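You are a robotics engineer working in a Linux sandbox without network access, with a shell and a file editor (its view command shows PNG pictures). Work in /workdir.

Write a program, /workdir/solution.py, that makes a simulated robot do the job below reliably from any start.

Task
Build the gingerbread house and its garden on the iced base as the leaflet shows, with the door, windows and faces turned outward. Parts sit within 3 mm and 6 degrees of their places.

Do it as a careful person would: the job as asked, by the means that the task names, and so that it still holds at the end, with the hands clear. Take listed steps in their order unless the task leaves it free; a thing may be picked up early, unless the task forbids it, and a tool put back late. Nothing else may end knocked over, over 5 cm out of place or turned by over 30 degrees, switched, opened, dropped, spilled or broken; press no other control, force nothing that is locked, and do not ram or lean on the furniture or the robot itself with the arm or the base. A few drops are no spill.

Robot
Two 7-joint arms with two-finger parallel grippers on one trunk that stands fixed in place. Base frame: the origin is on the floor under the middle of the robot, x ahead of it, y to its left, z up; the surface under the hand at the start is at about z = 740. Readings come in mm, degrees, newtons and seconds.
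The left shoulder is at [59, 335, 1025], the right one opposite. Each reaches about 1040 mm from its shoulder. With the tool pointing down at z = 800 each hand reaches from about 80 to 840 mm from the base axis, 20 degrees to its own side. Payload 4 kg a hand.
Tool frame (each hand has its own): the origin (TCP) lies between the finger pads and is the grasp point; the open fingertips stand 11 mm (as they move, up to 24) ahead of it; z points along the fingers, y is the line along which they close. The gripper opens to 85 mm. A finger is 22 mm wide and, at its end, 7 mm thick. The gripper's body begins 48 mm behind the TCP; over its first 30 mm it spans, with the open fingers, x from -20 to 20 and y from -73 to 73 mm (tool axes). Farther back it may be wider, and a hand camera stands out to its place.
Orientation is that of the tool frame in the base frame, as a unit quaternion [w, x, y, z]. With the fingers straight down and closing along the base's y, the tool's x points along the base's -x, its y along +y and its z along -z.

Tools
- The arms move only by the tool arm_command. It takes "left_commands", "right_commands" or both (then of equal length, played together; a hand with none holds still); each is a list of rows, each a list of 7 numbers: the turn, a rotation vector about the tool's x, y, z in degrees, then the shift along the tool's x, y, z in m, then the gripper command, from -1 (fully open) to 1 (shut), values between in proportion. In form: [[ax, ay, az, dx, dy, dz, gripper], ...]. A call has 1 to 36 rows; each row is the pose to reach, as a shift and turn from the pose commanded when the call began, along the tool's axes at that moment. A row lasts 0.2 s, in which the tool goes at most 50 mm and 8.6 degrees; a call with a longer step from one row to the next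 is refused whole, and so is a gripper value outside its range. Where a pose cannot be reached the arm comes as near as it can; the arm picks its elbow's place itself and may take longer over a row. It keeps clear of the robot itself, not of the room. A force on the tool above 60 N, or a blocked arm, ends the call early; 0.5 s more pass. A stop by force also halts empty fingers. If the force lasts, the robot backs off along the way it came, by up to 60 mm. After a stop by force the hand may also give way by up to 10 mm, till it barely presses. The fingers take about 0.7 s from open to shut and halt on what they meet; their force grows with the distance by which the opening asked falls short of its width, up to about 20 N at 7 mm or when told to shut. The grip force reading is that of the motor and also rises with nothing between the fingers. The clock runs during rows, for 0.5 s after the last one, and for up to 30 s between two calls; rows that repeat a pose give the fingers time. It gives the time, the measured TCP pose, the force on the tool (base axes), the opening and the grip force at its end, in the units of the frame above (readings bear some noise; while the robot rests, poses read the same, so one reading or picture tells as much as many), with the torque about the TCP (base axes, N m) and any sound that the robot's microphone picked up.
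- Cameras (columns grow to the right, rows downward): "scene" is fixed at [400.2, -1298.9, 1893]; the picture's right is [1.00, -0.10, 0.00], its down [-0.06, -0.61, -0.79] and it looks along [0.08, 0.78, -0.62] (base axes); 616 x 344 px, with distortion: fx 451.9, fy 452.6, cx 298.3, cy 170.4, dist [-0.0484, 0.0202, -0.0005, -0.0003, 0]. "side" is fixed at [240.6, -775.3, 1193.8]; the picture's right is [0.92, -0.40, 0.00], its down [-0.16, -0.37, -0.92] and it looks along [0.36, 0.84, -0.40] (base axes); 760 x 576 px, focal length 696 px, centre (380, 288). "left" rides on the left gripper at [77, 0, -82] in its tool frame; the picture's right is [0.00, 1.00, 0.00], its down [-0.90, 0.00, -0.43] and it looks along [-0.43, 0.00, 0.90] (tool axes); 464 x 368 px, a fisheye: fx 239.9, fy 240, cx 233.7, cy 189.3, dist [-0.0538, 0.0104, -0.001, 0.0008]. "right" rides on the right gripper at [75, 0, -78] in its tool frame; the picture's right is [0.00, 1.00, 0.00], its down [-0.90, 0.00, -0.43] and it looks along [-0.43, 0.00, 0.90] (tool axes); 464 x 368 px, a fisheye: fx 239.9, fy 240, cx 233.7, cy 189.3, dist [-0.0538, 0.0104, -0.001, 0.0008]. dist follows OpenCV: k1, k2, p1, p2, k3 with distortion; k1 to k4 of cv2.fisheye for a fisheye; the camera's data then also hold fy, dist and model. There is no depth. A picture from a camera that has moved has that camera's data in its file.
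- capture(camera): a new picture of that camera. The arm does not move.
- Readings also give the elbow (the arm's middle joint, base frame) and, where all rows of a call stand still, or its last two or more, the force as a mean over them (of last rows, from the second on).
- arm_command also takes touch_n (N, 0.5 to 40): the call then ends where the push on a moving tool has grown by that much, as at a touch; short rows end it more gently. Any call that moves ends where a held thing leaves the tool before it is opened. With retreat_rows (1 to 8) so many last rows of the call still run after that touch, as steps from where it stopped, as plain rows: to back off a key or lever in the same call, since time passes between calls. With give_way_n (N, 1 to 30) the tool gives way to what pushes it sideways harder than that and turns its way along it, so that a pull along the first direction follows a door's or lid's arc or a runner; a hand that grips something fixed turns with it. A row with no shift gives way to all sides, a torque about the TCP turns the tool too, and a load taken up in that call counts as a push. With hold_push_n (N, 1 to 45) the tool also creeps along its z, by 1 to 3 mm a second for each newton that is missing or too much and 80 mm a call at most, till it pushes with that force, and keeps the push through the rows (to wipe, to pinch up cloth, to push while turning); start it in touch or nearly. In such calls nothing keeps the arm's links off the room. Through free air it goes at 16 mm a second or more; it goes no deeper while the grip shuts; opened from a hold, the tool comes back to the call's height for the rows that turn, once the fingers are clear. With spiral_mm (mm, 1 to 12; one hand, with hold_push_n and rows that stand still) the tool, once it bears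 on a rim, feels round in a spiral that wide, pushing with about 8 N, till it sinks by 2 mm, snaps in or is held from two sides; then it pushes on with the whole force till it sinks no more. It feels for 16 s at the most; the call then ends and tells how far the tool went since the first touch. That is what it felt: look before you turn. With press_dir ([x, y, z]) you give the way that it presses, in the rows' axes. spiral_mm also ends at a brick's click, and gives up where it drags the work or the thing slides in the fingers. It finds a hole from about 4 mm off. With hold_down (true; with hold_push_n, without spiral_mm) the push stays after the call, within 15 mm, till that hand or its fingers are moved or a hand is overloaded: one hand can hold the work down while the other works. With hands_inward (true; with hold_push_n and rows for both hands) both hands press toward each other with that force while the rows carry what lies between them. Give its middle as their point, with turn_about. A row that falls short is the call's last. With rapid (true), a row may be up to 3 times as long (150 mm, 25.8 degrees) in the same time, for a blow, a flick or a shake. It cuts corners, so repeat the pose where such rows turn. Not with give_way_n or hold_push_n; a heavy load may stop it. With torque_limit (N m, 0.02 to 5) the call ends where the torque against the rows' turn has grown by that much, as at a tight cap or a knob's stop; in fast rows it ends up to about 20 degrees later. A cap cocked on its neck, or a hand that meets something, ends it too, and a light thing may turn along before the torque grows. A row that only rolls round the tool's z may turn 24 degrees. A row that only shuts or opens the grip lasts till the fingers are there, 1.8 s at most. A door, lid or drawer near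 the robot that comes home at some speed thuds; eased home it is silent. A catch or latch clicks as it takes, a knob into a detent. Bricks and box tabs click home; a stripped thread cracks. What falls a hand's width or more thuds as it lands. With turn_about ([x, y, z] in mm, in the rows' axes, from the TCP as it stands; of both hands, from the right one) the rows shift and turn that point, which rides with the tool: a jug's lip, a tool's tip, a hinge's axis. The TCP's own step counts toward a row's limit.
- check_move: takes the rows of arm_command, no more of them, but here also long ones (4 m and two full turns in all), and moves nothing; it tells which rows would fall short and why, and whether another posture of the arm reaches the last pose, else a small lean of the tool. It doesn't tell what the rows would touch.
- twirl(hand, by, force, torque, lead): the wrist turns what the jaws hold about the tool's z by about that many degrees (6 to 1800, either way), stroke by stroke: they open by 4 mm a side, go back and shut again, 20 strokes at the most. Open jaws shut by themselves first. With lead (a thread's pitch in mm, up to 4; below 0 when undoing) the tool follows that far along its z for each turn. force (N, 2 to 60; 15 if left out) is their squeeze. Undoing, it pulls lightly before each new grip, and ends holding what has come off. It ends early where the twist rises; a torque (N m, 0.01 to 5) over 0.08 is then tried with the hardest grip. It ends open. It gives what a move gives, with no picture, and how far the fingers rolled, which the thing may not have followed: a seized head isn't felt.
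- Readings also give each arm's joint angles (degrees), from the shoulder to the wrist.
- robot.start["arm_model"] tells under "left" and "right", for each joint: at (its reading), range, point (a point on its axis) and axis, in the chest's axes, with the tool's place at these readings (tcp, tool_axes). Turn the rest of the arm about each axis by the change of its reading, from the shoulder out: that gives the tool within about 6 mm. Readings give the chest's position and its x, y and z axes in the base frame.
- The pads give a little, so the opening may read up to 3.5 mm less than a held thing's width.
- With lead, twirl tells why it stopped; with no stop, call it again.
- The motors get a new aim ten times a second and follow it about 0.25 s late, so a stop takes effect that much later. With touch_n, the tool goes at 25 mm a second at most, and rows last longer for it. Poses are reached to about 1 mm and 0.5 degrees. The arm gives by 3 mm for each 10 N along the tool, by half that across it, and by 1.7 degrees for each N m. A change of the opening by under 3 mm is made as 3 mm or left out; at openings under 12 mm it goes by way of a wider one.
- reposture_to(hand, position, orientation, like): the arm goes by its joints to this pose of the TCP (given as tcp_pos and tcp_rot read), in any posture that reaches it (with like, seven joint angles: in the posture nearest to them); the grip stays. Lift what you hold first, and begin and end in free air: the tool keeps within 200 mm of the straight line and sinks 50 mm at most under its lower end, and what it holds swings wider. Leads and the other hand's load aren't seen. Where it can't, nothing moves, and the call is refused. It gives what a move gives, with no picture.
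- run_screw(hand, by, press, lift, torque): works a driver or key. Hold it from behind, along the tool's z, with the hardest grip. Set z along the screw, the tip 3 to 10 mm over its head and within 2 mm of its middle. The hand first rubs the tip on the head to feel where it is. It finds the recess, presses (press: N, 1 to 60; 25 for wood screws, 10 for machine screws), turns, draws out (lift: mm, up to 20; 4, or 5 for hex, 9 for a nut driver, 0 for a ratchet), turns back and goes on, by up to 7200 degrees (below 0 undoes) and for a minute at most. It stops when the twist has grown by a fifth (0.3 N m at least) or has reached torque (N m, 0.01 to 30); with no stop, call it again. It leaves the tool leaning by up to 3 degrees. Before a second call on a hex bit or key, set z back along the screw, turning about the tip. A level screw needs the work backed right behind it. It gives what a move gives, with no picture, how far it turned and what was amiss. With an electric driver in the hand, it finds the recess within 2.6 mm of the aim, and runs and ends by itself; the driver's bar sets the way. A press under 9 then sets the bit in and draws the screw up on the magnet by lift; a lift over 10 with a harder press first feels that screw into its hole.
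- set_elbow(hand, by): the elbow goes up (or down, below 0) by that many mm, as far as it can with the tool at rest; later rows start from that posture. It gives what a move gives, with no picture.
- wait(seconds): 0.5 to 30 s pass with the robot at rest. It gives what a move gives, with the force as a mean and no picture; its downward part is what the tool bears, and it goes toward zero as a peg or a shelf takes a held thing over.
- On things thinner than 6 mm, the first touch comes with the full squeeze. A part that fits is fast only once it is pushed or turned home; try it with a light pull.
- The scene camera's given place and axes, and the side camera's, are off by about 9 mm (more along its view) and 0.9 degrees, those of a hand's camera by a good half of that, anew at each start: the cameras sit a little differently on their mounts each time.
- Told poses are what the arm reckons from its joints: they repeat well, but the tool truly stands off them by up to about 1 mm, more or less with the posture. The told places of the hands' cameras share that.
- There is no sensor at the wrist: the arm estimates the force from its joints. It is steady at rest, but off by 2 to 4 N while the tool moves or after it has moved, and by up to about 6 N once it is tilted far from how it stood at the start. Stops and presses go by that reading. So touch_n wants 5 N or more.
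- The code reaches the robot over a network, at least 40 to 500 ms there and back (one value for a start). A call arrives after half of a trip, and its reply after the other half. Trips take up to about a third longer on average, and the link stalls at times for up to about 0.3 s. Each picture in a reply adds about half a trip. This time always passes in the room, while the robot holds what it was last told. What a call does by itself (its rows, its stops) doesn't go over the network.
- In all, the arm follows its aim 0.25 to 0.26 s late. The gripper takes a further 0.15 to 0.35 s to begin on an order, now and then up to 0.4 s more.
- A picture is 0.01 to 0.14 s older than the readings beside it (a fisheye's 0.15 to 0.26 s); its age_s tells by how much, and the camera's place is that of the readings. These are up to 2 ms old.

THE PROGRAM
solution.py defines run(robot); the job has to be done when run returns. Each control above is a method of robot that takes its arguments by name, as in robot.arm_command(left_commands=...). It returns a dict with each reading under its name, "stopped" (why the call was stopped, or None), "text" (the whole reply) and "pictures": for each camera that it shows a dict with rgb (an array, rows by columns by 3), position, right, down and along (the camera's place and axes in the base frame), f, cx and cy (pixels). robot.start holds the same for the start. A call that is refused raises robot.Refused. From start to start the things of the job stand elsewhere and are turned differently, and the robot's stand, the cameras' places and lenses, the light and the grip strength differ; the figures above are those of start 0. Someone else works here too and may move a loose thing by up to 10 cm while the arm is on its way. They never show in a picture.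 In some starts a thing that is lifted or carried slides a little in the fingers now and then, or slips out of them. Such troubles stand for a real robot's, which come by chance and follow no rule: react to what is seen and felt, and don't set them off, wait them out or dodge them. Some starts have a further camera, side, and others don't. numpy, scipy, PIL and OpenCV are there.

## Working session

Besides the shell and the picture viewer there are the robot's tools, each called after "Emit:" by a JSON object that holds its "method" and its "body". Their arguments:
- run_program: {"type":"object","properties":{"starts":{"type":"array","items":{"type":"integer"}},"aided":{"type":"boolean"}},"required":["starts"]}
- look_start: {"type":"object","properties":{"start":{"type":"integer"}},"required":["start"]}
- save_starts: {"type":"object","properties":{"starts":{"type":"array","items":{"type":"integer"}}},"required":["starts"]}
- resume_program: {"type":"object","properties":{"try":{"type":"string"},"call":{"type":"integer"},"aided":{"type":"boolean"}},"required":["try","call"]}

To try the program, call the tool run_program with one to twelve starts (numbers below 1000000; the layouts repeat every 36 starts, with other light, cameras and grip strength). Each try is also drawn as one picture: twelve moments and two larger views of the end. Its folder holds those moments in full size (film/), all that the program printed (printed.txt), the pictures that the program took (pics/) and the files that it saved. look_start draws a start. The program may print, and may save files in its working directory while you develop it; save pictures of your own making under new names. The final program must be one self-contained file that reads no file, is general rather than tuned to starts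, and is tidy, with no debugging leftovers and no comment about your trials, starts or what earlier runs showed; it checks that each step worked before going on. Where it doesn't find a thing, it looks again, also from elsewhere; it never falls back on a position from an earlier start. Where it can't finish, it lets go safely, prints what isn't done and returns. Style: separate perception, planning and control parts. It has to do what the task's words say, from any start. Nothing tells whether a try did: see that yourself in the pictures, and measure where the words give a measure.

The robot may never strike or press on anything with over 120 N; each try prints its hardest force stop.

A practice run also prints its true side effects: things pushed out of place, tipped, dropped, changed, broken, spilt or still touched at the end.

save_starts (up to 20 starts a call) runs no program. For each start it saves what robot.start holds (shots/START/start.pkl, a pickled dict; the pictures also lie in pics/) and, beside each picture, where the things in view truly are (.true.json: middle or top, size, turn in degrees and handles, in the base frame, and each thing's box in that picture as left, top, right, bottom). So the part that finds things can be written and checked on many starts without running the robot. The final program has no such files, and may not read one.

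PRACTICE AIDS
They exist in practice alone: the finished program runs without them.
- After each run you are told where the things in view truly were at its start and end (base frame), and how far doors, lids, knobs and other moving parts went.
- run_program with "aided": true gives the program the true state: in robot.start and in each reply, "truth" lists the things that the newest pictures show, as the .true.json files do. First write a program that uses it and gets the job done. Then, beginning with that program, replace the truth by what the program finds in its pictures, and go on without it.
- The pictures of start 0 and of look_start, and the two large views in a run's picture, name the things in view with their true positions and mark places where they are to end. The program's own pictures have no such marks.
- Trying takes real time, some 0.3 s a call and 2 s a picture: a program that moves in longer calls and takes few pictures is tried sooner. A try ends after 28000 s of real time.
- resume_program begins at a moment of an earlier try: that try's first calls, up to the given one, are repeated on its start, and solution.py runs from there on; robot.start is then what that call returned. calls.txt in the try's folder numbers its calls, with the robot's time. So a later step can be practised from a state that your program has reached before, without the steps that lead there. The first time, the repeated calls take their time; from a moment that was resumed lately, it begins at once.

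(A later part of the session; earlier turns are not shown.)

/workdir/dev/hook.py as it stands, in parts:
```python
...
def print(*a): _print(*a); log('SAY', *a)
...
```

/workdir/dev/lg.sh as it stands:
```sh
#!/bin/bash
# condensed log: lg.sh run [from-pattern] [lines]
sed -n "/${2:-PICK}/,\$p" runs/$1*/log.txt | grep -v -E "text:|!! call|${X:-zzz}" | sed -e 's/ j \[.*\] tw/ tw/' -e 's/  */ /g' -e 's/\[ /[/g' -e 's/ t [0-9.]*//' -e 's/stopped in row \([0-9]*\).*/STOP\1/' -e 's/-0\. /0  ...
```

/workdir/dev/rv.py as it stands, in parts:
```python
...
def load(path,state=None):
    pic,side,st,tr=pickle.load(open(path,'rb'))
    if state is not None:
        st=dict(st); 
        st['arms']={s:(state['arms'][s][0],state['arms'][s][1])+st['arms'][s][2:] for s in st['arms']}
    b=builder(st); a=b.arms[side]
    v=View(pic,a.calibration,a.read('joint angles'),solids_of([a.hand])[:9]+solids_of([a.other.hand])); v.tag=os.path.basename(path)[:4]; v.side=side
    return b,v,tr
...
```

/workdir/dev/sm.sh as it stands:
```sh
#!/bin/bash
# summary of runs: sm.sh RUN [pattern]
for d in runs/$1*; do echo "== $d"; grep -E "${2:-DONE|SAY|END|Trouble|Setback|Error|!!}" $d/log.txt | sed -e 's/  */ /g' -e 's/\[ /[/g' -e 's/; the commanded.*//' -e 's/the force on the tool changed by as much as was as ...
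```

```bash
cd /workdir && cat dev/hook.py dev/m_all.py && W=120 dev/sm.sh 056 'SAY|END|Trouble|Setback|Error'
```

```text
import pickle, sys, traceback, time, os
np.set_printoptions(precision=2, suppress=True, linewidth=200)
_log = open('log.txt', 'a')
def log(*a): _log.write(' '.join(map(str, a)) + '\n'); _log.flush()
class _Robot:
    def __init__(s, r, n=0): s.r = r; s.start = r.start; s.Refused = r.Refused; s.n = n; s.truth = {}; s.npic = 0; s.t = r.start.get('time_s', 0)
    def __getattr__(s, name):
        f = getattr(s.r, name)
        def call(**kw):
            s.n += 1
            rep = f(**kw)
            s.t = rep.get('time_s', s.t)
            if name == 'capture': s.pic = rep['pictures'][kw['camera']]; s.truth = rep.get('truth', [])
            txt = rep.get('text', '')
            snd = [l for l in txt.split('\n') if 'sound' in l.lower() or 'crash' in l or 'thud' in l]
            if rep.get('stopped') or snd: log('   !! call', s.n, name, rep.get('stopped'), snd)
            if rep.get('stopped'): log('      text:', txt[:700].replace('\n', ' | '))
            return rep
        return call
G = {}
def _state(b):
    return dict(things={t.name: (t.local.copy(), getattr(t.parent, 'name', None) or getattr(t.parent, 'side', None)) for t in b.scene},
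                arms={s: (a.calibration.values.copy(), a.calibration.table_colour, a.aim, a.asked, a.load and a.load.name) for s, a in b.arms.items()},
                filled=dict(b.filled), readings={k: v for k, v in b.arms['left'].readings.items() if k not in ('pictures', 'truth')}, n=G['r'].n)
def _restore(b, st):
    for n, (l, p) in st['things'].items():
        b.scene[n].local = l; b.scene[n].parent = b.arms.get(p) or b.scene.things.get(p)
    for s, (v, c, aim, asked, load) in st['arms'].items():
        a = b.arms[s]; a.calibration.values = v; a.calibration.table_colour = c; a.aim = aim; a.asked = asked; a.load = b.scene.things.get(load)
    b.filled = dict(st['filled'])
def _wrap(cls, name, before=None, after=None):
    f = getattr(cls, name) if isinstance(cls, type) else cls[name]
    def g(*a, **k):
        if before: before(*a, **k)
        r = f(*a, **k)
        if after: after(r, *a, **k)
        return r
    if isinstance(cls, type): setattr(cls, name, g)
    else: cls[name] = g
def _after_look(v, arm):
    r = G['r']; r.npic += 1; v.tag = 'v%03d' % r.n
    pickle.dump((r.pic, arm.side, _state(G['b']), r.truth), open(v.tag + '.pkl', 'wb'))
    log('  look', v.tag, arm.side, 't', r.t)
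_wrap(Arm, 'look', after=_after_look)
def _after_fit(f, scene, views, thing, sigma, radii, about=None, start=None, members=None):
    if sys._getframe(2).f_code.co_name in ('measure', 'sight', 'confirm') or (members and sigma is STEADY):
        log('    fit', thing.name, len(views), f.step, '%d/%d' % (f.hits, f.count))
_wrap(Scene, 'fit', after=_after_fit)
def _after_follow(r, arm, poses, stride=42.0, **o):
    e = to_step(inverse(poses[-1]) @ arm.pose)
    log('  move', G['r'].n, arm.side, poses[-1][:3, 3], 'err', e, 'F', arm.read('ft_force'), 'w', arm.opening, arm.read('finger_force'), 'j', np.round(arm.read('joint angles')).astype(int), 'tw %.0f' % arm.twist, 't', G['r'].t, r or '')
_wrap(Arm, 'follow', after=_after_follow)
_wrap(Arm, 'grip', after=lambda r, arm, w: log('  grip', G['r'].n, arm.side, w, arm.opening, arm.read('finger_force')))
_wrap(globals(), 'calibrate', after=lambda r, views, scene, level: log('  cal', level, np.array(r), scene['base'].pose[:3, 3], round(heading(scene['base'].pose), 2), round(slant(scene['base'].pose), 2), *['\n     %s' % a.calibration.values for a in G['b'].arms.values()]))
_wrap(globals(), 'locate', after=lambda r, scene, views, t: log('  locate', t.name, r, t.pose[:3, 3], round(heading(t.pose), 1), round(slant(t.pose), 1), _true(t) if t.model is ROOF else ''))
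_wrap(globals(), 'find_stick', after=lambda r, scene, views: log('  stick', None if r is None else (r[:3, 3], round(heading(r), 1), round(slant(r), 1))))
def _true(part, pose=None):
    tr = G['r'].truth; pose = part.pose if pose is None else pose
    if not tr: return ''
    B = [t for t in tr if 'iced' in t['name']]
    if B: G['bo'] = (np.array(B[0]['centre']) - apply(G['b'].base.pose, BASE.middle)) * (1, 1, 0)
    c = apply(pose, part.model.middle); t = min(tr, key=lambda t: norm(np.array(t['centre']) - c))
    return 'true %s %s dyaw %.1f tilt %s' % (t['name'][-8:], pose[:3, :3].T @ (np.array(t['centre']) - c - G.get('bo', 0)), (t['yaw'] - heading(pose) + 45) % 90 - 45, t['tilt'])
_wrap(globals(), 'measure', after=lambda r, scene, view, part, sigma, about=None: log('    measured', r, part.name, _true(part)))
_wrap(globals(), 'measure_edge_on', before=lambda scene, view, part, *a: G.update(p0=part.pose), after=lambda r, scene, view, part, *a: log('    slid', to_step(inverse(G['p0']) @ part.pose)[:3], _true(part)))
_wrap(globals(), "measure_stem", before=lambda scene, view, part: G.update(p0=part.pose), after=lambda r, scene, view, part: log("    stem", to_step(inverse(G["p0"]) @ part.pose), _true(part)))
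def _before_pick(b, p):
    pickle.dump(_state(b), open('s%03d.pkl' % G['r'].n, 'wb'))
    log('PICK', p.part.name, p.side, 'call', G['r'].n, 'cost %.1f' % p.cost, 'lean', p.lean, 'hold', to_step(p.hold.tool @ FINGERS_DOWN), 'cpu %.0f' % time.process_time())
_wrap(Builder, 'pick', before=_before_pick)
def _after_check(r, b, plan):
    part = plan.pick.part; goal = b.base.pose @ plan.goal
    log('  DONE', plan.place.name, 'est err', to_step(inverse(goal) @ part.pose), _true(part, goal))
_wrap(Builder, 'put', before=lambda b, plan, parent: (log('PUT', plan.place.name, 'call', G['r'].n)))
_wrap(Builder, 'check', after=_after_check)
def _mark(what):
    def f(b, *a):
        pickle.dump(_state(b), open('s%03d.pkl' % G['r'].n, 'wb')); log(what, 'call', G['r'].n, *[({k: to_step(t @ FINGERS_DOWN).round() for k, t in x.tools.items()}, x.shift.round()) for x in a if isinstance(x, Move)])
    return f
_wrap(Builder, 'move_base', before=_mark('PUSH'))
_wrap(Arm, 'heave', after=lambda r, arm, shift: log('  heaved', G['r'].n, [(a.pose[:3, 3], a.read('ft_force')) for a in (arm, arm.other)]))
_print = print
def print(*a): _print(*a); log('SAY', *a)
def begin(robot, state=None):
    st = pickle.load(open(state, 'rb')) if state else None
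    G['r'] = r = _Robot(robot, st['n'] if st else 0)
    if st: r.start = {**st['readings'], **robot.start}
    G['b'] = b = Builder(r)
    if st: _restore(b, st)
    return b
def run(robot):
    t0 = time.time()
    try: main(robot)
    except Exception: log(traceback.format_exc()); _print(traceback.format_exc()[-150:])
    log('END sim', G['r'].t, 'pics', G['r'].npic, 'cpu %.0f' % time.process_time())
    pickle.dump(_state(G['b']), open('end.pkl', 'wb'))
def old_slots(b):
    b.base.local = b.base.local @ frame(1.4)
    for t in b.scene:
        if t.parent is b.base: t.local = frame(-1.4) @ t.local
    b.filled = {k: (n, frame(-1.4) @ g) for k, (n, g) in b.filled.items()}
    for rack, contents in RACK_CONTENTS.items():
        for n, m, p in contents:
            if m is CANE and b.scene[n].parent is b.scene[rack]: b.scene[n].local = p
def dropping(b, shares, model=None):
    go = Arm.go
    def g(arm, way):
        if arm.load and arm.load.model is (model or ROOF) and shares and len(way) > 8:
            s = shares.pop(0)
            if s:
                go(arm, way[:int(len(way) * s)]); log('DROP at', arm.load.pose[:3, 3], round(slant(arm.load.pose))); arm.grip(34)
        go(arm, way)
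    Arm.go = g
def until(b, name):
    k = [i for i, s in enumerate(b.steps) if name in s[0].name][0]; b.steps = b.steps[:k + 1]
def main(robot):
    begin(robot).build()
== runs/056_start108
END sim 1256.3 pics 146 cpu 310
== runs/056_start109
SAY Stopped: the peppermint stick was not found. Not done: door gable, window gable, right wall, left wall, right roof, 
END sim 160.4 pics 22 cpu 27
== runs/056_start110
SAY Setback: the first roof does not go in.
SAY Setback: the first roof slipped out of the hand.
END sim 840.5 pics 99 cpu 198
== runs/056_start111
SAY Setback: the peppermint stick slipped out of the hand.
END sim 779.3 pics 76 cpu 188
== runs/056_start112
END sim 814.5 pics 88 cpu 164
== runs/056_start113
SAY The right cane could not be confirmed in its place.
END sim 776.8 pics 83 cpu 146
== runs/056_start114
END sim 835.0 pics 75 cpu 163
== runs/056_start115
END sim 799.6 pics 81 cpu 183
== runs/056_start116
END sim 718.1 pics 78 cpu 153
== runs/056_start117
SAY Setback: the second roof was not in its place.
SAY Setback: the first roof was not in its place.
SAY Setback: the second roof was not in its place.
SAY Setback: the second roof was not in its place.
SAY Setback: the second roof was not in its place.
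SAY Setback: the second roof was not in its place.
SAY Stopped: the second roof was not in its place. Not done: right roof, left roof, gingerbread man, snowman, forked tre
END sim 575.0 pics 77 cpu 121
== runs/056_start118
END sim 796.4 pics 80 cpu 185
== runs/056_start119
SAY Setback: the peppermint stick slipped out of the hand.
END sim 845.2 pics 93 cpu 207
```

```bash
cd /workdir && grep -E "locate" runs/056_start117/log.txt | head -30; dev/lg.sh 056_start117 'DONE left wall' 40; ls runs/056_start117 | grep -v pkl
```

```text
  locate base False [-5000.     0.     0.] 0.0 0.0 
  locate wall rack True [694.4  375.26 756.25] -86.6 1.3 
  locate garden rack True [ 715.89 -292.39  751.64] -76.8 0.4 
  locate first roof True [448.02 362.43 743.95] 12.5 0.3 true ead roof [-5366.85  1129.07   -27.51] dyaw -0.5 tilt 0
  locate second roof False [-5000.     0.     0.] 0.0 0.0 true ead roof [ -79. -264.  741.] dyaw 22.0 tilt 0
  locate leaflet True [820.87  67.24 740.12] -90.3 0.0 
  locate base True [487.03  59.35 760.31] 161.0 0.3 
  locate second roof True [ 408.69 -207.53  740.5 ] 112.0 0.4 true ead roof [ 3.02 -0.53  0.48] dyaw 0.0 tilt 0
  locate wall rack True [696.76 371.8  750.86] -86.5 1.4 
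  locate garden rack True [ 718.5  -295.34  750.96] -76.7 0.1 
  locate first roof True [450.91 358.55 738.69] 12.5 0.2 true ead roof [ 1.62 -0.31  2.32] dyaw -0.5 tilt 0
  locate second roof False [ 408.69 -207.53  740.5 ] 112.0 0.4 true ead roof [-1.06 -0.55  0.51] dyaw 0.0 tilt 0
  locate leaflet True [821.33  63.57 740.12] -90.0 0.0 
  locate base False [482.75  49.97 756.  ] 161.0 0.0 
  locate wall rack True [696.16 372.17 751.27] -86.6 1.1 
  locate garden rack True [ 717.68 -293.62  752.07] -76.7 0.4 
  locate first roof True [450.84 358.93 738.63] 12.5 0.3 true ead roof [-0.58 -1.92  2.36] dyaw -0.5 tilt 0
  locate second roof False [ 408.69 -207.53  740.  ] 112.0 0.0 true ead roof [-1.97  1.82  1.  ] dyaw 0.0 tilt 0
  locate leaflet True [821.18  63.78 740.12] -90.0 0.0 
  locate base True [485.03  51.53 755.32] 161.3 0.0 
  locate second roof False [ 408.69 -207.53  740.  ] 112.0 0.0 true ead roof [-1.37 -0.88  1.  ] dyaw 0.0 tilt 0
  locate second roof False [ 408.69 -207.53  740.  ] 112.0 0.0 true ead roof [-1.37 -0.88  1.  ] dyaw 0.0 tilt 0
  locate second roof False [ 408.69 -207.53  740.  ] 112.0 0.0 true ead roof [-1.37 -0.88  1.  ] dyaw 0.0 tilt 0
  locate second roof True [ 409.91 -209.91  737.7 ] 112.0 0.2 true ead roof [ 1.33 -0.67  3.3 ] dyaw 0.0 tilt 0
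  locate wall rack True [697.09 371.44 751.11] -86.7 1.1 
  locate garden rack True [ 716.77 -294.44  752.7 ] -76.8 0.3 
  locate first roof True [451.67 358.82 738.27] 12.3 0.3 true ead roof [ 1.04 -0.59  2.73] dyaw -0.3 tilt 0
  locate second roof False [ 409.91 -209.91  737.7 ] 112.0 0.2 true ead roof [ 1.37 -0.51  3.3 ] dyaw 0.0 tilt 0
  locate leaflet True [821.49  62.72 740.12] -90.1 0.0 
  locate second roof False [ 409.91 -209.91  740.  ] 112.0 0.0 true ead roof [ 1.34 -0.49  1.  ] dyaw 0.0 tilt 0
 DONE left wall est err [0.26 -0.27 -0.43 -0.82 0.06 0.13] true ead wall [1.39 -1.18 0 ] dyaw -0.2 tilt 0
PICK second roof right call 162 cost 0.5 lean 0 hold [-1.48 -2.56 34.16 7.33 -12.69 59.69] cpu 99
 move 163 left [380 620 1090.] err [-0.77 -1.15 -0.32 0.18 0.1 0.15] F [0.5, 1.0, 1.2] w 84.7 0.0 tw 135 
 move 164 right [412.83 -210.32 829.16] err [0.86 -0.42 0.3 -0.08 -0.07 -0.04] F [-0.2, 2.1, 0.6] w 35.7 0.0 tw 37 
 look v165 right
 move 166 right [470.68 -218.31 998.21] err [0.13 0.59 -0.6 -0.18 0.02 0.11] F [-1.7, 1.4, -1.5] w 85.1 0.0 tw 37 
 look v167 right
 locate second roof False [409.91 -209.91 740 ] 112.0 0.0 true ead roof [1.34 -0.49 1. ] dyaw 0.0 tilt 0
 move 168 right [357.49 -79.28 998.31] err [-0.29 -0.26 -0.12 0.11 -0.01 0.04] F [0.6, 0.1, -1.0] w 85.1 0.0 tw 37 
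 look v169 right
 locate second roof False [409.91 -209.91 740 ] 112.0 0.0 true ead roof [1.34 -0.49 1. ] dyaw 0.0 tilt 0
 move 170 right [392.41 -395.03 998.48] err [-0.5 1.37 0.22 0.29 -0.07 0.07] F [-0.1, 1.6, -2.5] w 85.1 0.0 tw 37 
 look v171 right
 locate second roof False [409.91 -209.91 740 ] 112.0 0.0 true ead roof [1.34 -0.49 1. ] dyaw 0.0 tilt 0
 move 172 right [380 -620 1090.] err [-0.96 0.41 0.63 0 -0.19 0.07] F [-0.3, 1.5, 0.2] w 85.1 0.1 tw 37 
 move 173 left [357.49 79.28 998.31] err [1.16 0.02 1.5 0 0.04 -0.12] F [-2.1, 1.3, -0.7] w 84.7 0.0 tw 135 
 look v174 left
 locate second roof True [410.19 -210.48 737.68] 111.8 0.0 true ead roof [1.98 -0.45 3.32] dyaw 0.2 tilt 0
SAY Setback: the second roof was not in its place.
PICK first roof right call 174 cost 0.9 lean 0 hold [-2.77 -4.8 34.57 28.18 16.27 -117.39] cpu 102
 move 175 left [380 620 1090.] err [-0.34 -1.06 -0.42 0.07 -0.13 -0.06] F [-2.4, 1.2, -0.4] w 84.7 0.0 tw 135 
 move 176 right [449.98 353.54 829.57] err [-0.83 0.68 1.68 -0.14 -0.09 -0.1 ] F [1.3, 0.7, -1.7] w 35.3 0.1 tw -7 
 look v177 right
 move 178 right [380 -620 1090.] err [-0.54 0.44 -0.09 -0.05 -0.26 0.17] F [0.4, 1.6, -0.3] w 35.3 0.0 tw -7 
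 move 179 left [392.41 395.03 998.48] err [0.84 -0.13 0.66 0.15 0.08 -0.02] F [0.2, 3.2, 0.5] w 84.7 0.0 tw 135 
 look v180 left
 locate first roof True [452.92 359.15 737.93] 12.3 0.2 true ead roof [-0.25 -0.6 3.07] dyaw -0.3 tilt 0
SAY Setback: the first roof was not in its place.
PICK second roof right call 180 cost 1.0 lean 0 hold [-1.48 -2.56 34.16 7.33 -12.69 59.69] cpu 104
 move 181 left [380 620 1090.] err [-0.03 -0.32 -0.12 -0.07 0.05 0.09] F [-2.2, 0.9, 0.0] w 84.7 0.1 tw 135 
 move 182 right [413.09 -210.89 826.84] err [1.22 0.23 0.41 -0.2 0.25 -0.19] F [-0.8, 0.7, 0.2] w 35.3 0.1 tw 37 
 look v183 right
 move 184 right [470.68 -218.31 998.21] err [0.06 0.07 -0.56 0.04 0.13 0.3 ] F [-0.1, 0.9, -1.7] w 85.1 0.0 tw 38 
 look v185 right
 locate second roof False [410.19 -210.48 737.68] 111.8 0.0 true ead roof [1.98 -0.45 3.32] dyaw 0.2 tilt 0
 move 186 right [357.49 -79.28 998.31] err [-0.38 0.07 0.57 -0.13 -0.05 -0.02] F [-0.2, 1.7, -1.3] w 85.1 0.0 tw 38 
 look v187 right
 locate second roof False [410.19 -210.48 737.68] 111.8 0.0 true ead roof [1.98 -0.45 3.32] dyaw 0.2 tilt 0
 move 188 right [392.41 -395.03 998.48] err [0.59 0.74 0.76 -0.18 0.06 -0.07] F [0.4, 1.7, 0.5] w 85.1 0.1 tw 38 
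 look v189 right
calls.txt
film
film.png
log.txt
pics
printed.txt
solution.py
```

```bash
cd /workdir && sed -n 283,296p src/4_planning.py; cat dev/vw.py
```

```text
    ridge = house @ frame(z=APEX + STICK_RADIUS / direction(90 - PITCH)[0])
    sides = (("right", 0), ("left", 180))
    return [[Place("door gable", DOOR_GABLE, [frame(HOUSE_X, GABLE_Y[0])])],
            [Place("window gable", WINDOW_GABLE, [frame(HOUSE_X, GABLE_Y[1], rz=180)])],
            [Place(name + " wall", WALL, [house @ frame(rz=turn) @ frame(50, rz=90)], 80, 40, gables) for name, turn in sides],
            [Place(name + " roof", ROOF, [house @ frame(rz=turn) @ frame(x, 0, z, ry=PITCH)], 14, 12, gables, frame(z=0.5))
             for name, turn in sides],
            *([Place(name, model, [slot[name]], aside=-10)]
              for name, model in (("gingerbread man", MAN), ("snowman", SNOWMAN), ("forked tree", FORKED_TREE))),
            [Place("peppermint stick", STICK, [ridge @ frame(rz=turn) for turn in (-90, 90)], 10, 3, (), frame(z=1.0), (2.4, 6.0))],
            [Place(name + " fence", FENCE, [slot[name + " fence"]], aside=10) for name, _ in sides],
            [Place("pointed tree", POINTED_TREE, [slot["forked tree"] @ frame(rz=turn) for turn in (-90, 90)],
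                   76, 40, ("forked tree",))],
            [Place(name + " cane", CANE, [frame(x, CANE_Y, rz=turn)], 9, 9, (), frame(z=1.0), (4.0, 10.0))
"""vw.py run tag[:thing,...] ... : draw the model features on logged views (as believed; name+ = refitted)"""
from dev.rv import *
import sys
run=glob.glob('runs/%s*'%sys.argv[1])[0]; ims=[]
for a in sys.argv[2:]:
    tag,_,names=a.partition(':')
    b,v,tr=load('%s/v%03d.pkl'%(run,int(tag)))
    im=up(v.rgb.astype(np.uint8),2)
    for n in [x for x in names.split(',') if x]:
        refit=n.endswith('+'); n=n.rstrip('+')
        if n=='held':
            arm=[a for a in b.arms.values() if a.load][0]; t=arm.load; f=b.scene.fit([v],t,IN_HAND,(10,6,3,2),about=arm.pose@frame(z=12))
        else:
            t=b.scene[n.replace('_',' ')]; f=b.scene.fit([v],t,FLAT if t.parent is None else IN_SLOT,(10,5,3,2))
        if refit: t.correct(f.change)
        print(tag,t.name,f.step,f.hits,f.count)
        draw(v,b.scene,b.scene.family(t),im=im)
    cv2.putText(im,tag,(5,25),0,0.8,(255,255,0),2); ims.append(im)
if os.path.exists('v/a.png'): os.remove('v/a.png')
sv('a',grid(ims,2))
```

```bash
cd /workdir && grep -A2 -E "  cal " runs/056_start117/log.txt | cut -c1-170; python -m dev.vw 056_start117 165:second_roof 174:second_roof 177:first_roof 4:base
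```

```text
  cal False [0.73 0.93 0.83 0.85 0.87 0.86 0.95 0.91 0.9  0.93 0.22 0.  ] [488.45  55.59 755.3 ] 160.99 0.1 
     [ 0.2  -1.28  6.4  -0.08 -0.42 -0.19  0.    0.   -0.03 -0.01  0.01  0.02 -0.  ] 
     [-4.26  4.26 -6.1  -0.36  0.3  -0.85  0.02 -0.   -0.05 -0.   -0.08  0.06  0.03]
  cal True [0.74 0.93 0.82 0.85 0.87 0.86 0.96 0.91 0.91 0.93 0.24 0.  ] [488.59  55.61 756.  ] 161.04 0.0 
     [ 0.11 -1.43  6.33 -0.11 -0.4  -0.22 -0.01 -0.09 -0.04  0.01 -0.01  0.02 -0.  ] 
     [-4.54  4.48 -6.41 -0.34  0.38 -0.86  0.01 -0.04 -0.06 -0.   -0.05  0.07  0.03]
--
  cal False [0.76 0.91 0.85 0.86 0.88 0.88 0.96 0.92 0.88 0.91 0.25 0.  ] [484.85  51.46 755.49] 161.15 0.1 
     [ 0.43 -1.58  6.47 -0.21 -0.55 -0.   -0.04 -0.02  0.04 -0.02 -0.09  0.03  0.01] 
     [-3.45  4.2  -6.04 -0.33  0.07 -0.66  0.12  0.   -0.03 -0.06  0.03  0.09  0.02]
  cal True [0.75 0.9  0.86 0.87 0.87 0.89 0.94 0.92 0.89 0.9  0.24 0.  ] [484.86  51.52 756.  ] 161.19 0.0 
     [ 0.35 -1.68  6.34 -0.24 -0.54 -0.02 -0.06 -0.07  0.04  0.   -0.11  0.04  0.01] 
     [-3.67  4.31 -6.31 -0.34  0.13 -0.66  0.12 -0.02 -0.04 -0.06  0.05  0.09  0.02]
165 second roof [ 0.83 -2.79 -0.   -0.   -0.    0.56] 9 306
174 second roof [ 1.63 -0.   -0.    0.   -0.   -0.15] 228 314
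177 first roof [-8.05 -1.   -0.   -0.    0.    0.53] 1 202
4 base [0. 0. 0. 0. 0. 0.] 0 0
```

View /workdir/v/a.png

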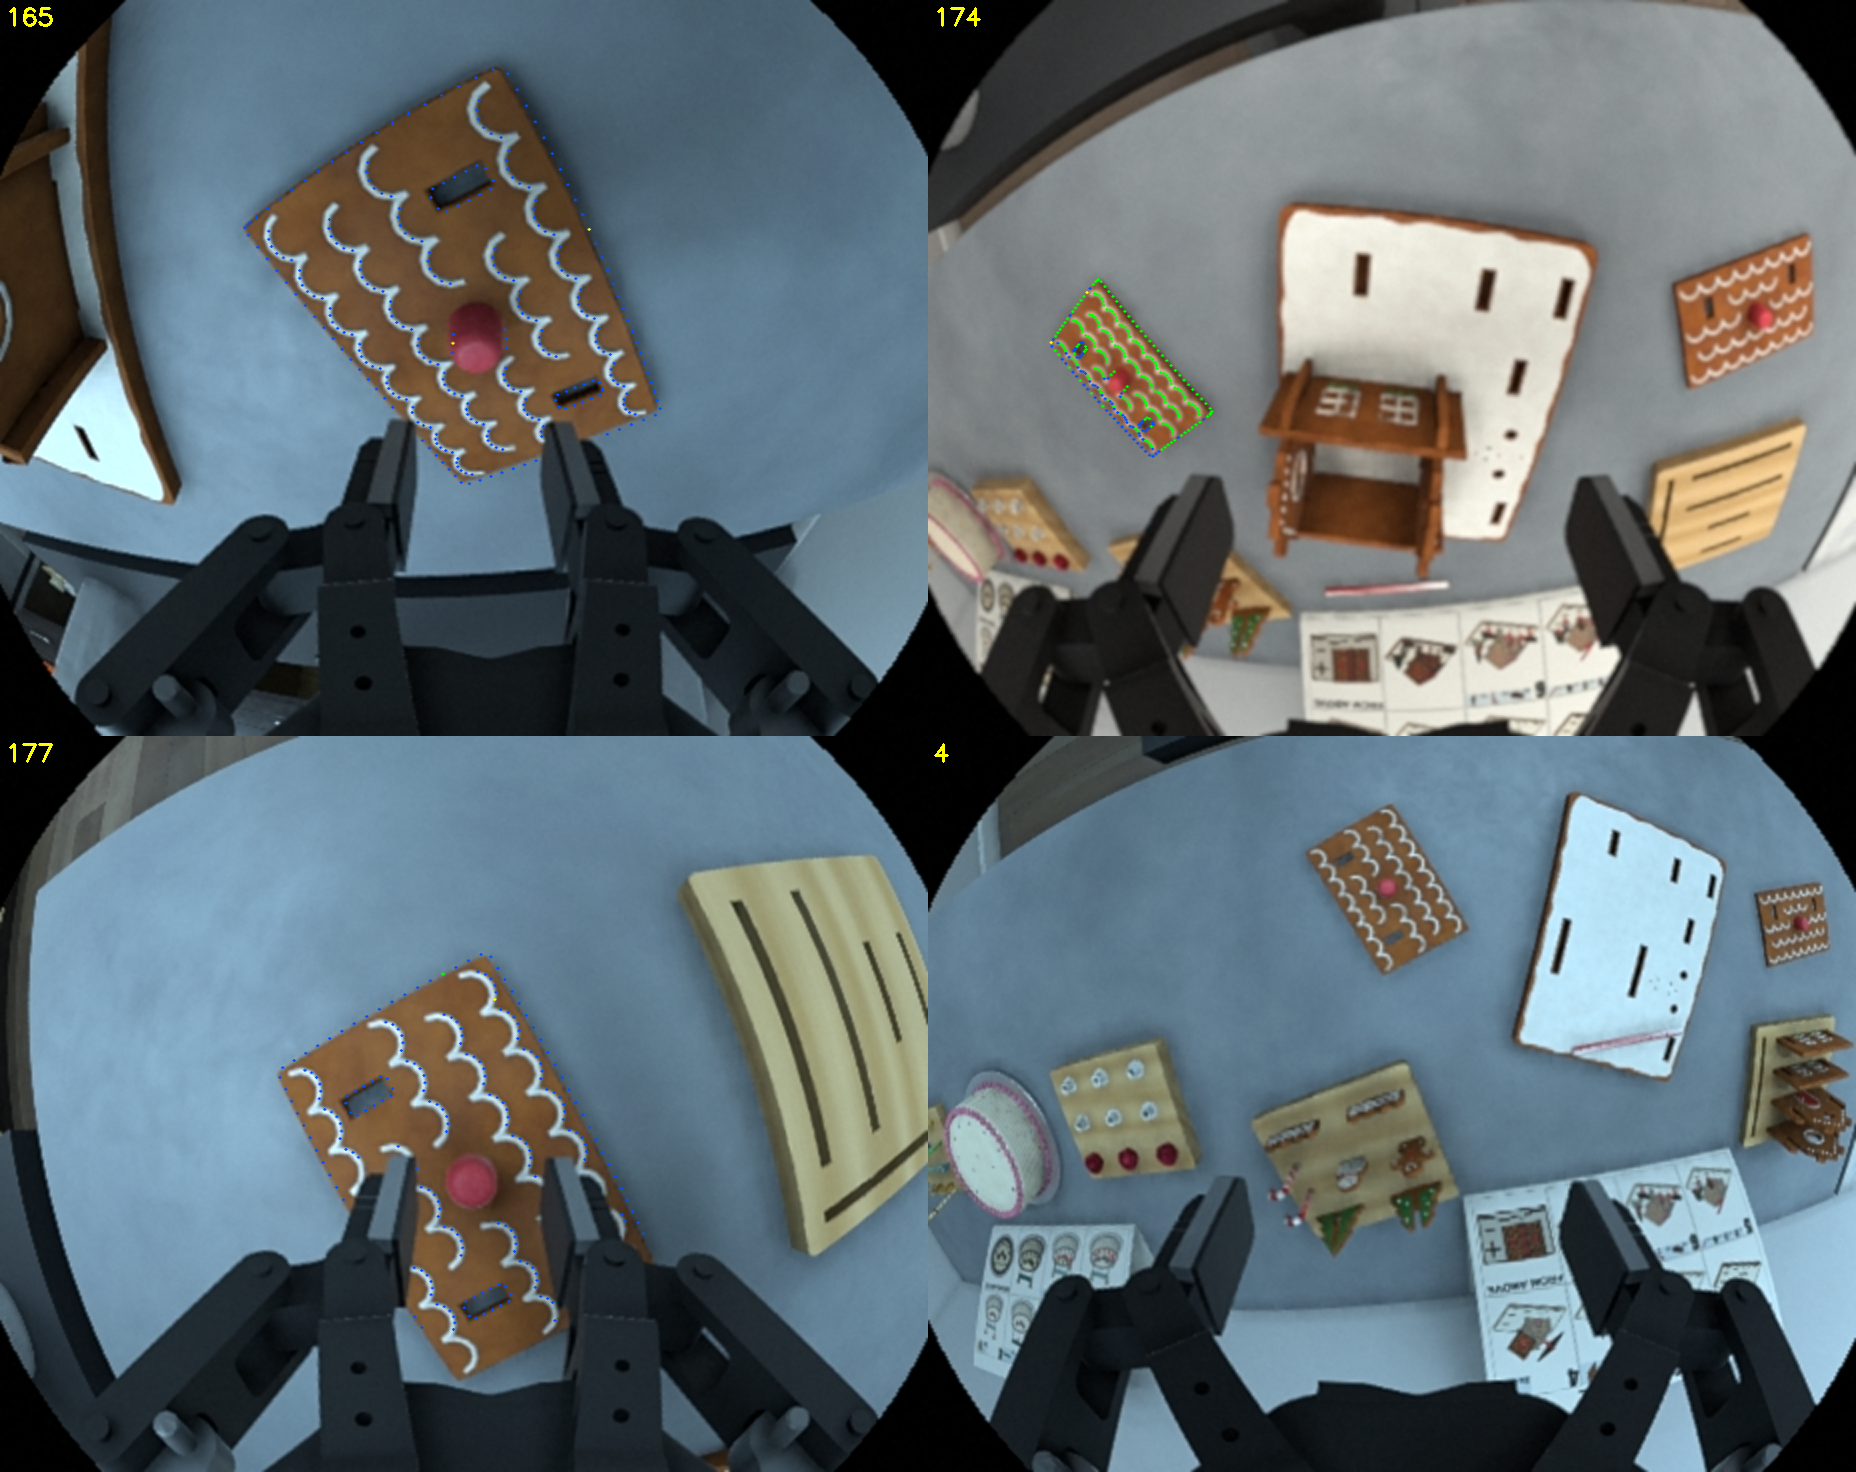

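```bash
cd /workdir && cat dev/rv.py | head -60; cat > dev/t62.py <<'EOF'
from dev.rv import *
import sys
for run in sorted(glob.glob('runs/056*')):
    st=pickle.load(open(run+'/end.pkl','rb'))
    print(run,[a[1] for a in st['arms'].values()])
EOF
python -m dev.t62
```

```text
"""replay helpers: load views pickled by the hook"""
from dev.tp import *
import glob, os
class _R:
    def __init__(s,start): s.start=start
def builder(st):
    b=Builder(_R(st['readings']))
    for n,(l,p) in st['things'].items():
        if n in b.scene.things:
            b.scene[n].local=l; b.scene[n].parent=b.arms.get(p) or b.scene.things.get(p)
    for s,(v,c,aim,asked,load) in st['arms'].items():
        a=b.arms[s]; a.calibration.values=v; a.calibration.table_colour=c; a.aim=aim; a.asked=asked; a.load=b.scene.things.get(load)
    b.filled=dict(st['filled'])
    return b
def load(path,state=None):
    pic,side,st,tr=pickle.load(open(path,'rb'))
    if state is not None:
        st=dict(st); 
        st['arms']={s:(state['arms'][s][0],state['arms'][s][1])+st['arms'][s][2:] for s in st['arms']}
    b=builder(st); a=b.arms[side]
    v=View(pic,a.calibration,a.read('joint angles'),solids_of([a.hand])[:9]+solids_of([a.other.hand])); v.tag=os.path.basename(path)[:4]; v.side=side
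    return b,v,tr
def endviews(run):
    st=pickle.load(open(run+'/end.pkl','rb')); b=builder(st); vs=[]
    for p in sorted(glob.glob(run+'/v*.pkl')):
        pic,side,s,tr=pickle.load(open(p,'rb')); a=b.arms[side]; a.readings.update(s['readings'])
        v=View(pic,a.calibration,a.read('joint angles'),solids_of([a.hand])[:9]+solids_of([a.other.hand])); v.tag=os.path.basename(p)[:4]; v.side=side; vs.append(v)
    return b,vs
runs/056_start108 [array([122., 125., 125.], dtype=float32), array([138., 140., 139.], dtype=float32)]
runs/056_start109 [array([128., 131., 131.], dtype=float32), array([141., 144., 143.], dtype=float32)]
runs/056_start110 [array([122., 123., 125.], dtype=float32), array([133., 140., 146.], dtype=float32)]
runs/056_start111 [array([120., 125., 129.], dtype=float32), array([113., 110., 107.], dtype=float32)]
runs/056_start112 [array([121., 123., 127.], dtype=float32), array([125., 124., 128.], dtype=float32)]
runs/056_start113 [array([119., 125., 128.], dtype=float32), array([133., 139., 144.], dtype=float32)]
runs/056_start114 [array([132., 135., 137.], dtype=float32), array([124., 130., 131.], dtype=float32)]
runs/056_start115 [array([124., 126., 127.], dtype=float32), array([107., 113., 116.], dtype=float32)]
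runs/056_start116 [array([130., 133., 135.], dtype=float32), array([141., 144., 145.], dtype=float32)]
runs/056_start117 [array([121., 126., 127.], dtype=float32), array([110., 113., 105.], dtype=float32)]
runs/056_start118 [array([127., 130., 133.], dtype=float32), array([131., 135., 137.], dtype=float32)]
runs/056_start119 [array([134., 143., 146.], dtype=float32), array([126., 128., 130.], dtype=float32)]
```

```bash
cd /workdir && ls shots | tr '\n' ' '; ls shots/$(ls shots | head -1) shots/$(ls shots | head -1)/pics; cat dev/tp.py; ls dev
```

```text
0 1 10 11 12 13 14 15 16 17 18 19 2 20 21 22 23 24 25 26 27 28 29 3 30 31 32 33 34 35 4 5 6 7 8 9 shots/0:
pics
scene.pkl
start.pkl

shots/0/pics:
000_left.json
000_left.png
000_left.true.json
000_right.json
000_right.png
000_right.true.json
000_scene.json
000_scene.png
000_scene.true.json
000_side.json
000_side.png
000_side.true.json
import sol, pickle, time, json
from sol import *
from dev.show import grid, sv, up
from dev.truth import truth, named
np.set_printoptions(precision=2,suppress=True,linewidth=170)
def toolpose(rep,h):
    q=rep[h+'_tcp_rot']; return make_pose(Rotation.from_quat([*q[1:],q[0]]).as_matrix(),rep[h+'_tcp_pos'])
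def cals(st): return {h:Calibration(st['arm_model'][h],frame(*st['chest position'])) for h in ('left','right')}
def mkview(pic,rep,h,C): return View(pic,C[h],rep[h+'_joint angles'],solids_of([Thing('h',hand_model(round(rep[h+'_gripper_width'])),toolpose(rep,h))])[:9])
PAL={BROWN:(150,80,20),TAN:(230,200,100),GREY:(120,120,120),WHITE:(255,255,255),RED:(255,0,0),GREEN:(0,200,0),DARK:(0,0,60)}
def labim(v):
    o=np.zeros(v.rgb.shape,np.uint8)
    for k,c in PAL.items(): o[v.labels==k]=c
    return o
def draw(v,scene,things,S=2,radius=2,im=None):
    im=up(v.rgb.astype(np.uint8),S) if im is None else im
    f=sum((t.model.features.moved(t.pose) for t in things),Features())
    f=v.visible(f,list(dict.fromkeys(list(scene)+list(things))))
    if len(f):
        ok,off,_=v.match(f,radius); uv=(v.project(f.vectors[:,0])+.5)*S-.5
        for p,o,d in zip(uv,ok,off):
            cv2.circle(im,tuple(int(x) for x in np.round(p*16)),14,(0,255,0) if o and abs(d)<1.2 else (255,255,0) if o else (0,80,255),-1,cv2.LINE_AA,4)
    return im
def addrack(scene,name,pose=np.eye(4)):
    r=scene.add(Thing(name,RACK,pose))
    for n,m,l in RACK_CONTENTS[name]: scene.add(Thing(n,m,l,r))
    return r
def rackpose(T,name):
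    t=named(T,'window' if name=='wall rack' else 'forked')[0]
    return frame(*t['centre'][:2],758,rz=t['yaw'])@inverse(RACK_CONTENTS[name][0][2])
def truescene(s,level=True):
    T=truth(s); sc=Scene(); b=named(T,'base')[0]
    base=sc.add(Thing('base',BASE,frame(*b['centre'][:2],756,rz=b['yaw'])))
    for n in RACK_CONTENTS: addrack(sc,n,rackpose(T,n))
    for k,r in enumerate(named(T,'roof')): sc.add(Thing('roof%d'%k,ROOF,frame(*r['centre'][:2],740,rz=r['yaw'])))
    st=named(T,'stick')
    if st and st[0]['centre'][2]<747 and b['tilt']==0: p=frame(*st[0]['centre'],rz=st[0]['yaw']+90)
    else: p=frame(270,0,745,rz=90)
    sc.add(Thing('stick',STICK,p))
    return sc
ba.py
ba2.py
body.txt
build.py
cal3.pkl
crop.py
e1.py
e2.py
e3.py
e4.py
e5.py
e6.py
e7.py
e8.py
ed.py
ed10.py
ed11.py
ed12.py
ed13.py
ed14.py
ed15.py
ed22.py
ed23.py
ed24.py
ed25.py
ed26.py
ed27.py
ed28.py
ed29.py
ed5.py
ed6.py
ed7.py
ed8.py
ed9.py
feas.py
hook.py
lay.py
leaf.py
lg.sh
lib0.py
m_all.py
m_cal.py
m_prep.py
m_res.py
m_servo.py
m_x.py
mock.py
mock_extra.py
outl.py
plan.py
pp.sh
res.sh
rv.py
show.py
sm.sh
t1.py
t10.py
t11.py
t12.py
t13.py
t14.py
t15.py
t16.py
t17.py
t18.py
t19.py
t2.py
t3.py
t30.py
t31.py
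t32.py
t33.py
t34.py
t35.py
t36.py
t37.py
t38.py
t4.py
t40.py
t41.py
t42.py
t43.py
t44.py
t45.py
t46.py
t47.py
t48.py
t49.py
t5.py
t50.py
t51.py
t52.py
t53.py
t54.py
t55.py
t56.py
t57.py
t58.py
t6.py
t60.py
t61.py
t62.py
t7.py
t8.py
t9.py
tp.py
truth.py
vw.py
```

Emit:
{"method": "save_starts", "body": {"starts": [900,901,902,903,904,905,906,907,908,909,910,911,912,913,914,915,916,917,918,919]}}

```text
shots/900: start.pkl, pics/000_scene.true.json, pics/000_right.true.json, pics/000_left.true.json, pics/000_side.true.json
shots/901: start.pkl, pics/000_scene.true.json, pics/000_right.true.json, pics/000_left.true.json, pics/000_side.true.json
shots/902: start.pkl, pics/000_scene.true.json, pics/000_right.true.json, pics/000_left.true.json, pics/000_side.true.json
shots/903: start.pkl, pics/000_scene.true.json, pics/000_right.true.json, pics/000_left.true.json, pics/000_side.true.json
shots/904: start.pkl, pics/000_scene.true.json, pics/000_right.true.json, pics/000_left.true.json, pics/000_side.true.json
shots/905: start.pkl, pics/000_scene.true.json, pics/000_right.true.json, pics/000_left.true.json, pics/000_side.true.json
shots/906: start.pkl, pics/000_scene.true.json, pics/000_right.true.json, pics/000_left.true.json, pics/000_side.true.json
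shots/907: start.pkl, pics/000_scene.true.json, pics/000_right.true.json, pics/000_left.true.json, pics/000_side.true.json
shots/908: start.pkl, pics/000_scene.true.json, pics/000_right.true.json, pics/000_left.true.json, pics/000_side.true.json
shots/909: start.pkl, pics/000_scene.true.json, pics/000_right.true.json, pics/000_left.true.json, pics/000_side.true.json
shots/910: start.pkl, pics/000_scene.true.json, pics/000_right.true.json, pics/000_left.true.json, pics/000_side.true.json
shots/911: start.pkl, pics/000_scene.true.json, pics/000_right.true.json, pics/000_left.true.json, pics/000_side.true.json
shots/912: start.pkl, pics/000_scene.true.json, pics/000_right.true.json, pics/000_left.true.json, pics/000_side.true.json
shots/913: start.pkl, pics/000_scene.true.json, pics/000_right.true.json, pics/000_left.true.json, pics/000_side.true.json
shots/914: start.pkl, pics/000_scene.true.json, pics/000_right.true.json, pics/000_left.true.json, pics/000_side.true.json
shots/915: start.pkl, pics/000_scene.true.json, pics/000_right.true.json, pics/000_left.true.json, pics/000_side.true.json
shots/916: start.pkl, pics/000_scene.true.json, pics/000_right.true.json, pics/000_left.true.json, pics/000_side.true.json
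shots/917: start.pkl, pics/000_scene.true.json, pics/000_right.true.json, pics/000_left.true.json, pics/000_side.true.json
shots/918: start.pkl, pics/000_scene.true.json, pics/000_right.true.json, pics/000_left.true.json, pics/000_side.true.json
shots/919: start.pkl, pics/000_scene.true.json, pics/000_right.true.json, pics/000_left.true.json, pics/000_side.true.json
```

```bash
cd /workdir && dev/lg.sh 056_start113 'DONE pointed tree' 75
```

```text
 DONE pointed tree est err [-1.21 1.99 -0.31 1.34 -0.09 -0.48] true e cookie [-0.63 0.85 0 ] dyaw 0.9 tilt 0
PICK rear cane right call 274 cost 0.4 lean 0 hold [10.2 0 68.6 0 0 -90 ] cpu 136
 move 275 right [743.38 -390.35 880.05] err [0.38 -0.78 -0.5 0.12 0.29 -0.13] F [0.8, 0.4, -0.8] w 40.8 0.0 tw 3 
 look v276 right
 fit rear cane 1 [-0.06 -0.05 -0.03 0.51 -0.09 0.6 ] 60/80
 move 277 right [742.62 -388.7 865.13] err [-0.2 -0.6 -0.75 0.1 -0.23 -0.02] F [1.8, -0.5, 0.3] w 40.8 0.1 tw 3 
 move 278 right [743.32 -384.98 825.31] err [-0.59 0.12 -0.34 0.1 -0.23 -0.01] F [2.8, -0.9, 0.3] w 40.8 0.1 tw 3 
 grip 279 right 24.5 27.3 7.6
 move 280 right [742.46 -386.49 840.87] err [0.25 0.11 -0.57 -0.37 0.2 -0.03] F [1.2, -0.5, -2.1] w 27.3 7.9 tw 3 
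 move 281 right [507.79 -87. 845.24] err [-0.24 0.65 0.5 0.03 0.21 -0.1 ] F [1.8, -2.4, -0.3] w 27.3 8.1 tw 132 
PUT left cane call 281
 move 282 right [507.79 -87. 845.24] err [-0.26 -0.45 0.4 0.11 0.14 -0.1 ] F [-0.5, -1.8, 0.4] w 27.3 8.0 tw 132 
 look v283 right
 fit base 1 [0.02 0.01 0 0 0 0 ] 54/67
 fit rear cane 1 [-0.7 0.78 0.03 0 0 0.89] 46/71
 measured True rear cane true ndy cane [-0.8 -0.05 1.23] dyaw 0.7 tilt 1
 stem [-0.78 -1.05 0.17 -1.2 0.9 0.01] true ndy cane [-0.45 0.42 1.23] dyaw 0.7 tilt 1
 move 284 right [508.87 -87.86 838.25] err [-0.11 -0.58 0.31 0.18 -0.12 0.3 ] F [-0.3, -0.4, -0.3] w 27.3 8.0 tw 131 
 move 285 right [508.72 -87.01 826.23] err [0.42 -0.3 0 0.12 -0.08 0.21] F [0.7, -0.6, 0.2] w 27.3 7.7 tw 132 
 look v286 right
 fit rear cane 1 [-0.15 -0.08 0.2 0.01 -0.01 0 ] 42/58
 measured True rear cane true ndy cane [-1.07 0.13 0.61] dyaw 0.2 tilt 0
 grip 287 right 35 35.7 0.0
 move 288 right [508.91 -87.2 875.34] err [0.1 0.04 0.12 -0.01 -0.01 -0.01] F [2.5, -1.3, -3.4] w 35.7 0.1 tw 130 
 move 289 right [507.76 -138.93 879.32] err [0.39 -0.2 -0.31 0.13 0.24 0.05] F [0.5, 0.6, -0.5] w 85.2 0.1 tw 90 
 look v290 right
 fit base 1 [0.05 0.02 0 0 0 0 ] 70/91
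 fit rear cane 1 [0.07 0.07 -0.05 -1.51 4.47 -1.49] 80/97
 measured True rear cane true ndy cane [-0.54 0.77 0.72] dyaw 1.5 tilt 5
 DONE left cane est err [0.07 0.07 -0.05 -1.51 4.47 -1.49] true ndy cane [1.63 1.25 -0.2 ] dyaw -0.1 tilt 5
PICK front cane right call 290 cost 0.0 lean 0 hold [10.2 0 68.6 0 0 -90 ] cpu 139
 move 291 right [703.54 -386.82 880.05] err [0.45 -0.78 0.55 -0.01 -0.03 -0.13] F [0.2, -0.8, -0.6] w 41.7 0.1 tw 5 
 look v292 right
 fit front cane 1 [0.01 -0.01 -0.03 0.1 0.21 -0.15] 64/83
 move 293 right [703.63 -386.54 865.01] err [-0.19 -0.43 0.57 0.23 -0.15 0.01] F [0.0, -1.5, -0.7] w 41.7 0.0 tw 5 
 move 294 right [704.07 -382.58 825.21] err [-0.32 0.06 0.42 0.23 -0.15 0.01] F [1.2, -1.2, 0.3] w 41.7 0.1 tw 6 
 grip 295 right 24.5 27.3 8.0
 move 296 right [688.72 -363.64 825.08] err [-0.03 -0.28 -0.22 0.16 -0.15 0.24] F [2.2, -2.6, -1.7] w 27.3 7.8 tw 106 
 grip 297 right 35 35.7 0.1
 move 298 right [683.79 -363.18 875.05] err [0.06 -0.63 0.2 0 -0.01 -0.01] F [-0.1, -1.2, -1.8] w 35.7 0.0 tw 105 
PICK front cane right call 298 cost 1.8 lean 0 hold [10.2 -8.41 67.02 9.42 -9.42 89.64] cpu 139
 move 300 right [684.16 -354.99 878.56] err [0.21 -0.31 0.64 -0.05 -0.29 -0.22] F [1.1, -0.7, -0.4] w 41.7 0.0 tw -62 
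 look v301 right
 fit front cane 1 [-0.04 0.02 -0.04 0.17 1.92 0.57] 55/68
 move 302 right [681.21 -353.22 862.79] err [0.57 0.05 -0.7 0.01 0.13 0.07] F [-0.2, 0.1, 0.9] w 41.7 0.1 tw -59 
 move 303 right [686.76 -353.84 823.19] err [-0.43 -0.08 0.5 0.09 0.03 0.14] F [-0.4, 0.9, 0.6] w 41.7 0.0 tw -58 
 grip 304 right 24.5 27.3 7.9
 move 305 right [684.68 -354.03 837.63] err [0.23 -0.01 0.63 -0.01 0.13 0.02] F [1.1, -0.1, -2.5] w 27.3 8.7 tw -58 
 move 307 right [573.06 -93.02 842.6 ] err [0.47 -0.01 0.89 0.01 -0.05 -0.3 ] F [1.1, -1.4, -0.7] w 27.3 8.2 tw 111 
PUT right cane call 307
 move 308 right [573.06 -93.02 842.6 ] err [-0.05 0.17 -0.03 0.01 -0.05 -0.3 ] F [2.1, -0.1, -1.3] w 27.3 7.7 tw 112 
 look v309 right
 fit base 1 [0.07 0.11 0 0 0 0.01] 58/70
 fit front cane 1 [-0.66 0 0 0 0 -0.04] 35/82
 measured True front cane true ndy cane [0.82 -0.39 0.61] dyaw 0.6 tilt 1
 stem [0.79 0.52 -0.15 0.6 -0.9 0 ] true ndy cane [0.45 -0.63 0.6 ] dyaw 0.6 tilt 1
 move 310 right [573.19 -92.54 835.55] err [-0.36 0.25 0.7 -0.07 0.3 0.06] F [1.6, -1.2, -0.3] w 27.3 8.0 tw 113 
 move 311 right [573.01 -90.8 823.58] err [-2.59 -0.86 -3.94 0.04 -0.2 -0.05] F [0.4, -0.4, -0.9] w 27.3 7.5 tw 112 STOP6
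 look v312 right
 fit front cane 1 [0.07 0.05 7.61 -0.01 0.01 0 ] 29/83
 measured False front cane true ndy cane [0.07 -1.18 7.39] dyaw -0.1 tilt 5
 move 313 right [573.82 -88.97 842.54] err [0.32 -0.65 -0.18 -0.01 0.16 0 ] F [1.6, -1.1, -2.0] w 27.3 7.2 tw 113 
 move 314 right [573.36 -93.47 842.55] err [-0.04 0.08 -0.18 0.01 0.05 -0.04] F [0.7, 0.9, -0.3] w 27.3 7.3 tw 112 
 look v315 right
 fit base 1 [0.09 0.07 0 0 0 0.01] 58/71
 fit front cane 1 [-8.71 0.16 -0.04 0 0 -1.75] 43/86
 measured True front cane true ndy cane [0.44 -10.19 4.86] dyaw -1.8 tilt 5
 stem [-0.78 -6.53 0.59 -7.5 0.9 0.06] true ndy cane [0.74 -7.63 3.7 ] dyaw -1.8 tilt 5
 move 316 right [573.55 -102.86 831.45] err [0.31 -0.19 -0.03 -0.1 -0.1 0.17] F [2.5, -2.8, 1.0] w 27.3 7.5 tw 103 
 move 317 right [573.44 -101.59 819.39] err [-1.13 0.09 -2.88 -0.09 -0.25 0.04] F [1.0, -0.9, 5.0] w 27.3 7.4 tw 102 
 look v318 right
 fit front cane 1 [-0.15 -0.03 3.07 0 -0.02 0 ] 32/89
 measured False front cane true ndy cane [0.52 -7.14 7.71] dyaw -2.0 tilt 3
 move 319 right [573.38 -101.45 838.34] err [0.41 0.44 0.35 -0.05 -0.01 0.1 ] F [0.2, -0.6, -3.4] w 26.7 7.3 tw 103 
 move 320 right [573.72 -103.78 838.45] err [-0.06 -0.26 1.15 -0.1 -0.1 0.17] F [0.6, 0.0, -2.7] w 26.7 7.1 tw 103 
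```

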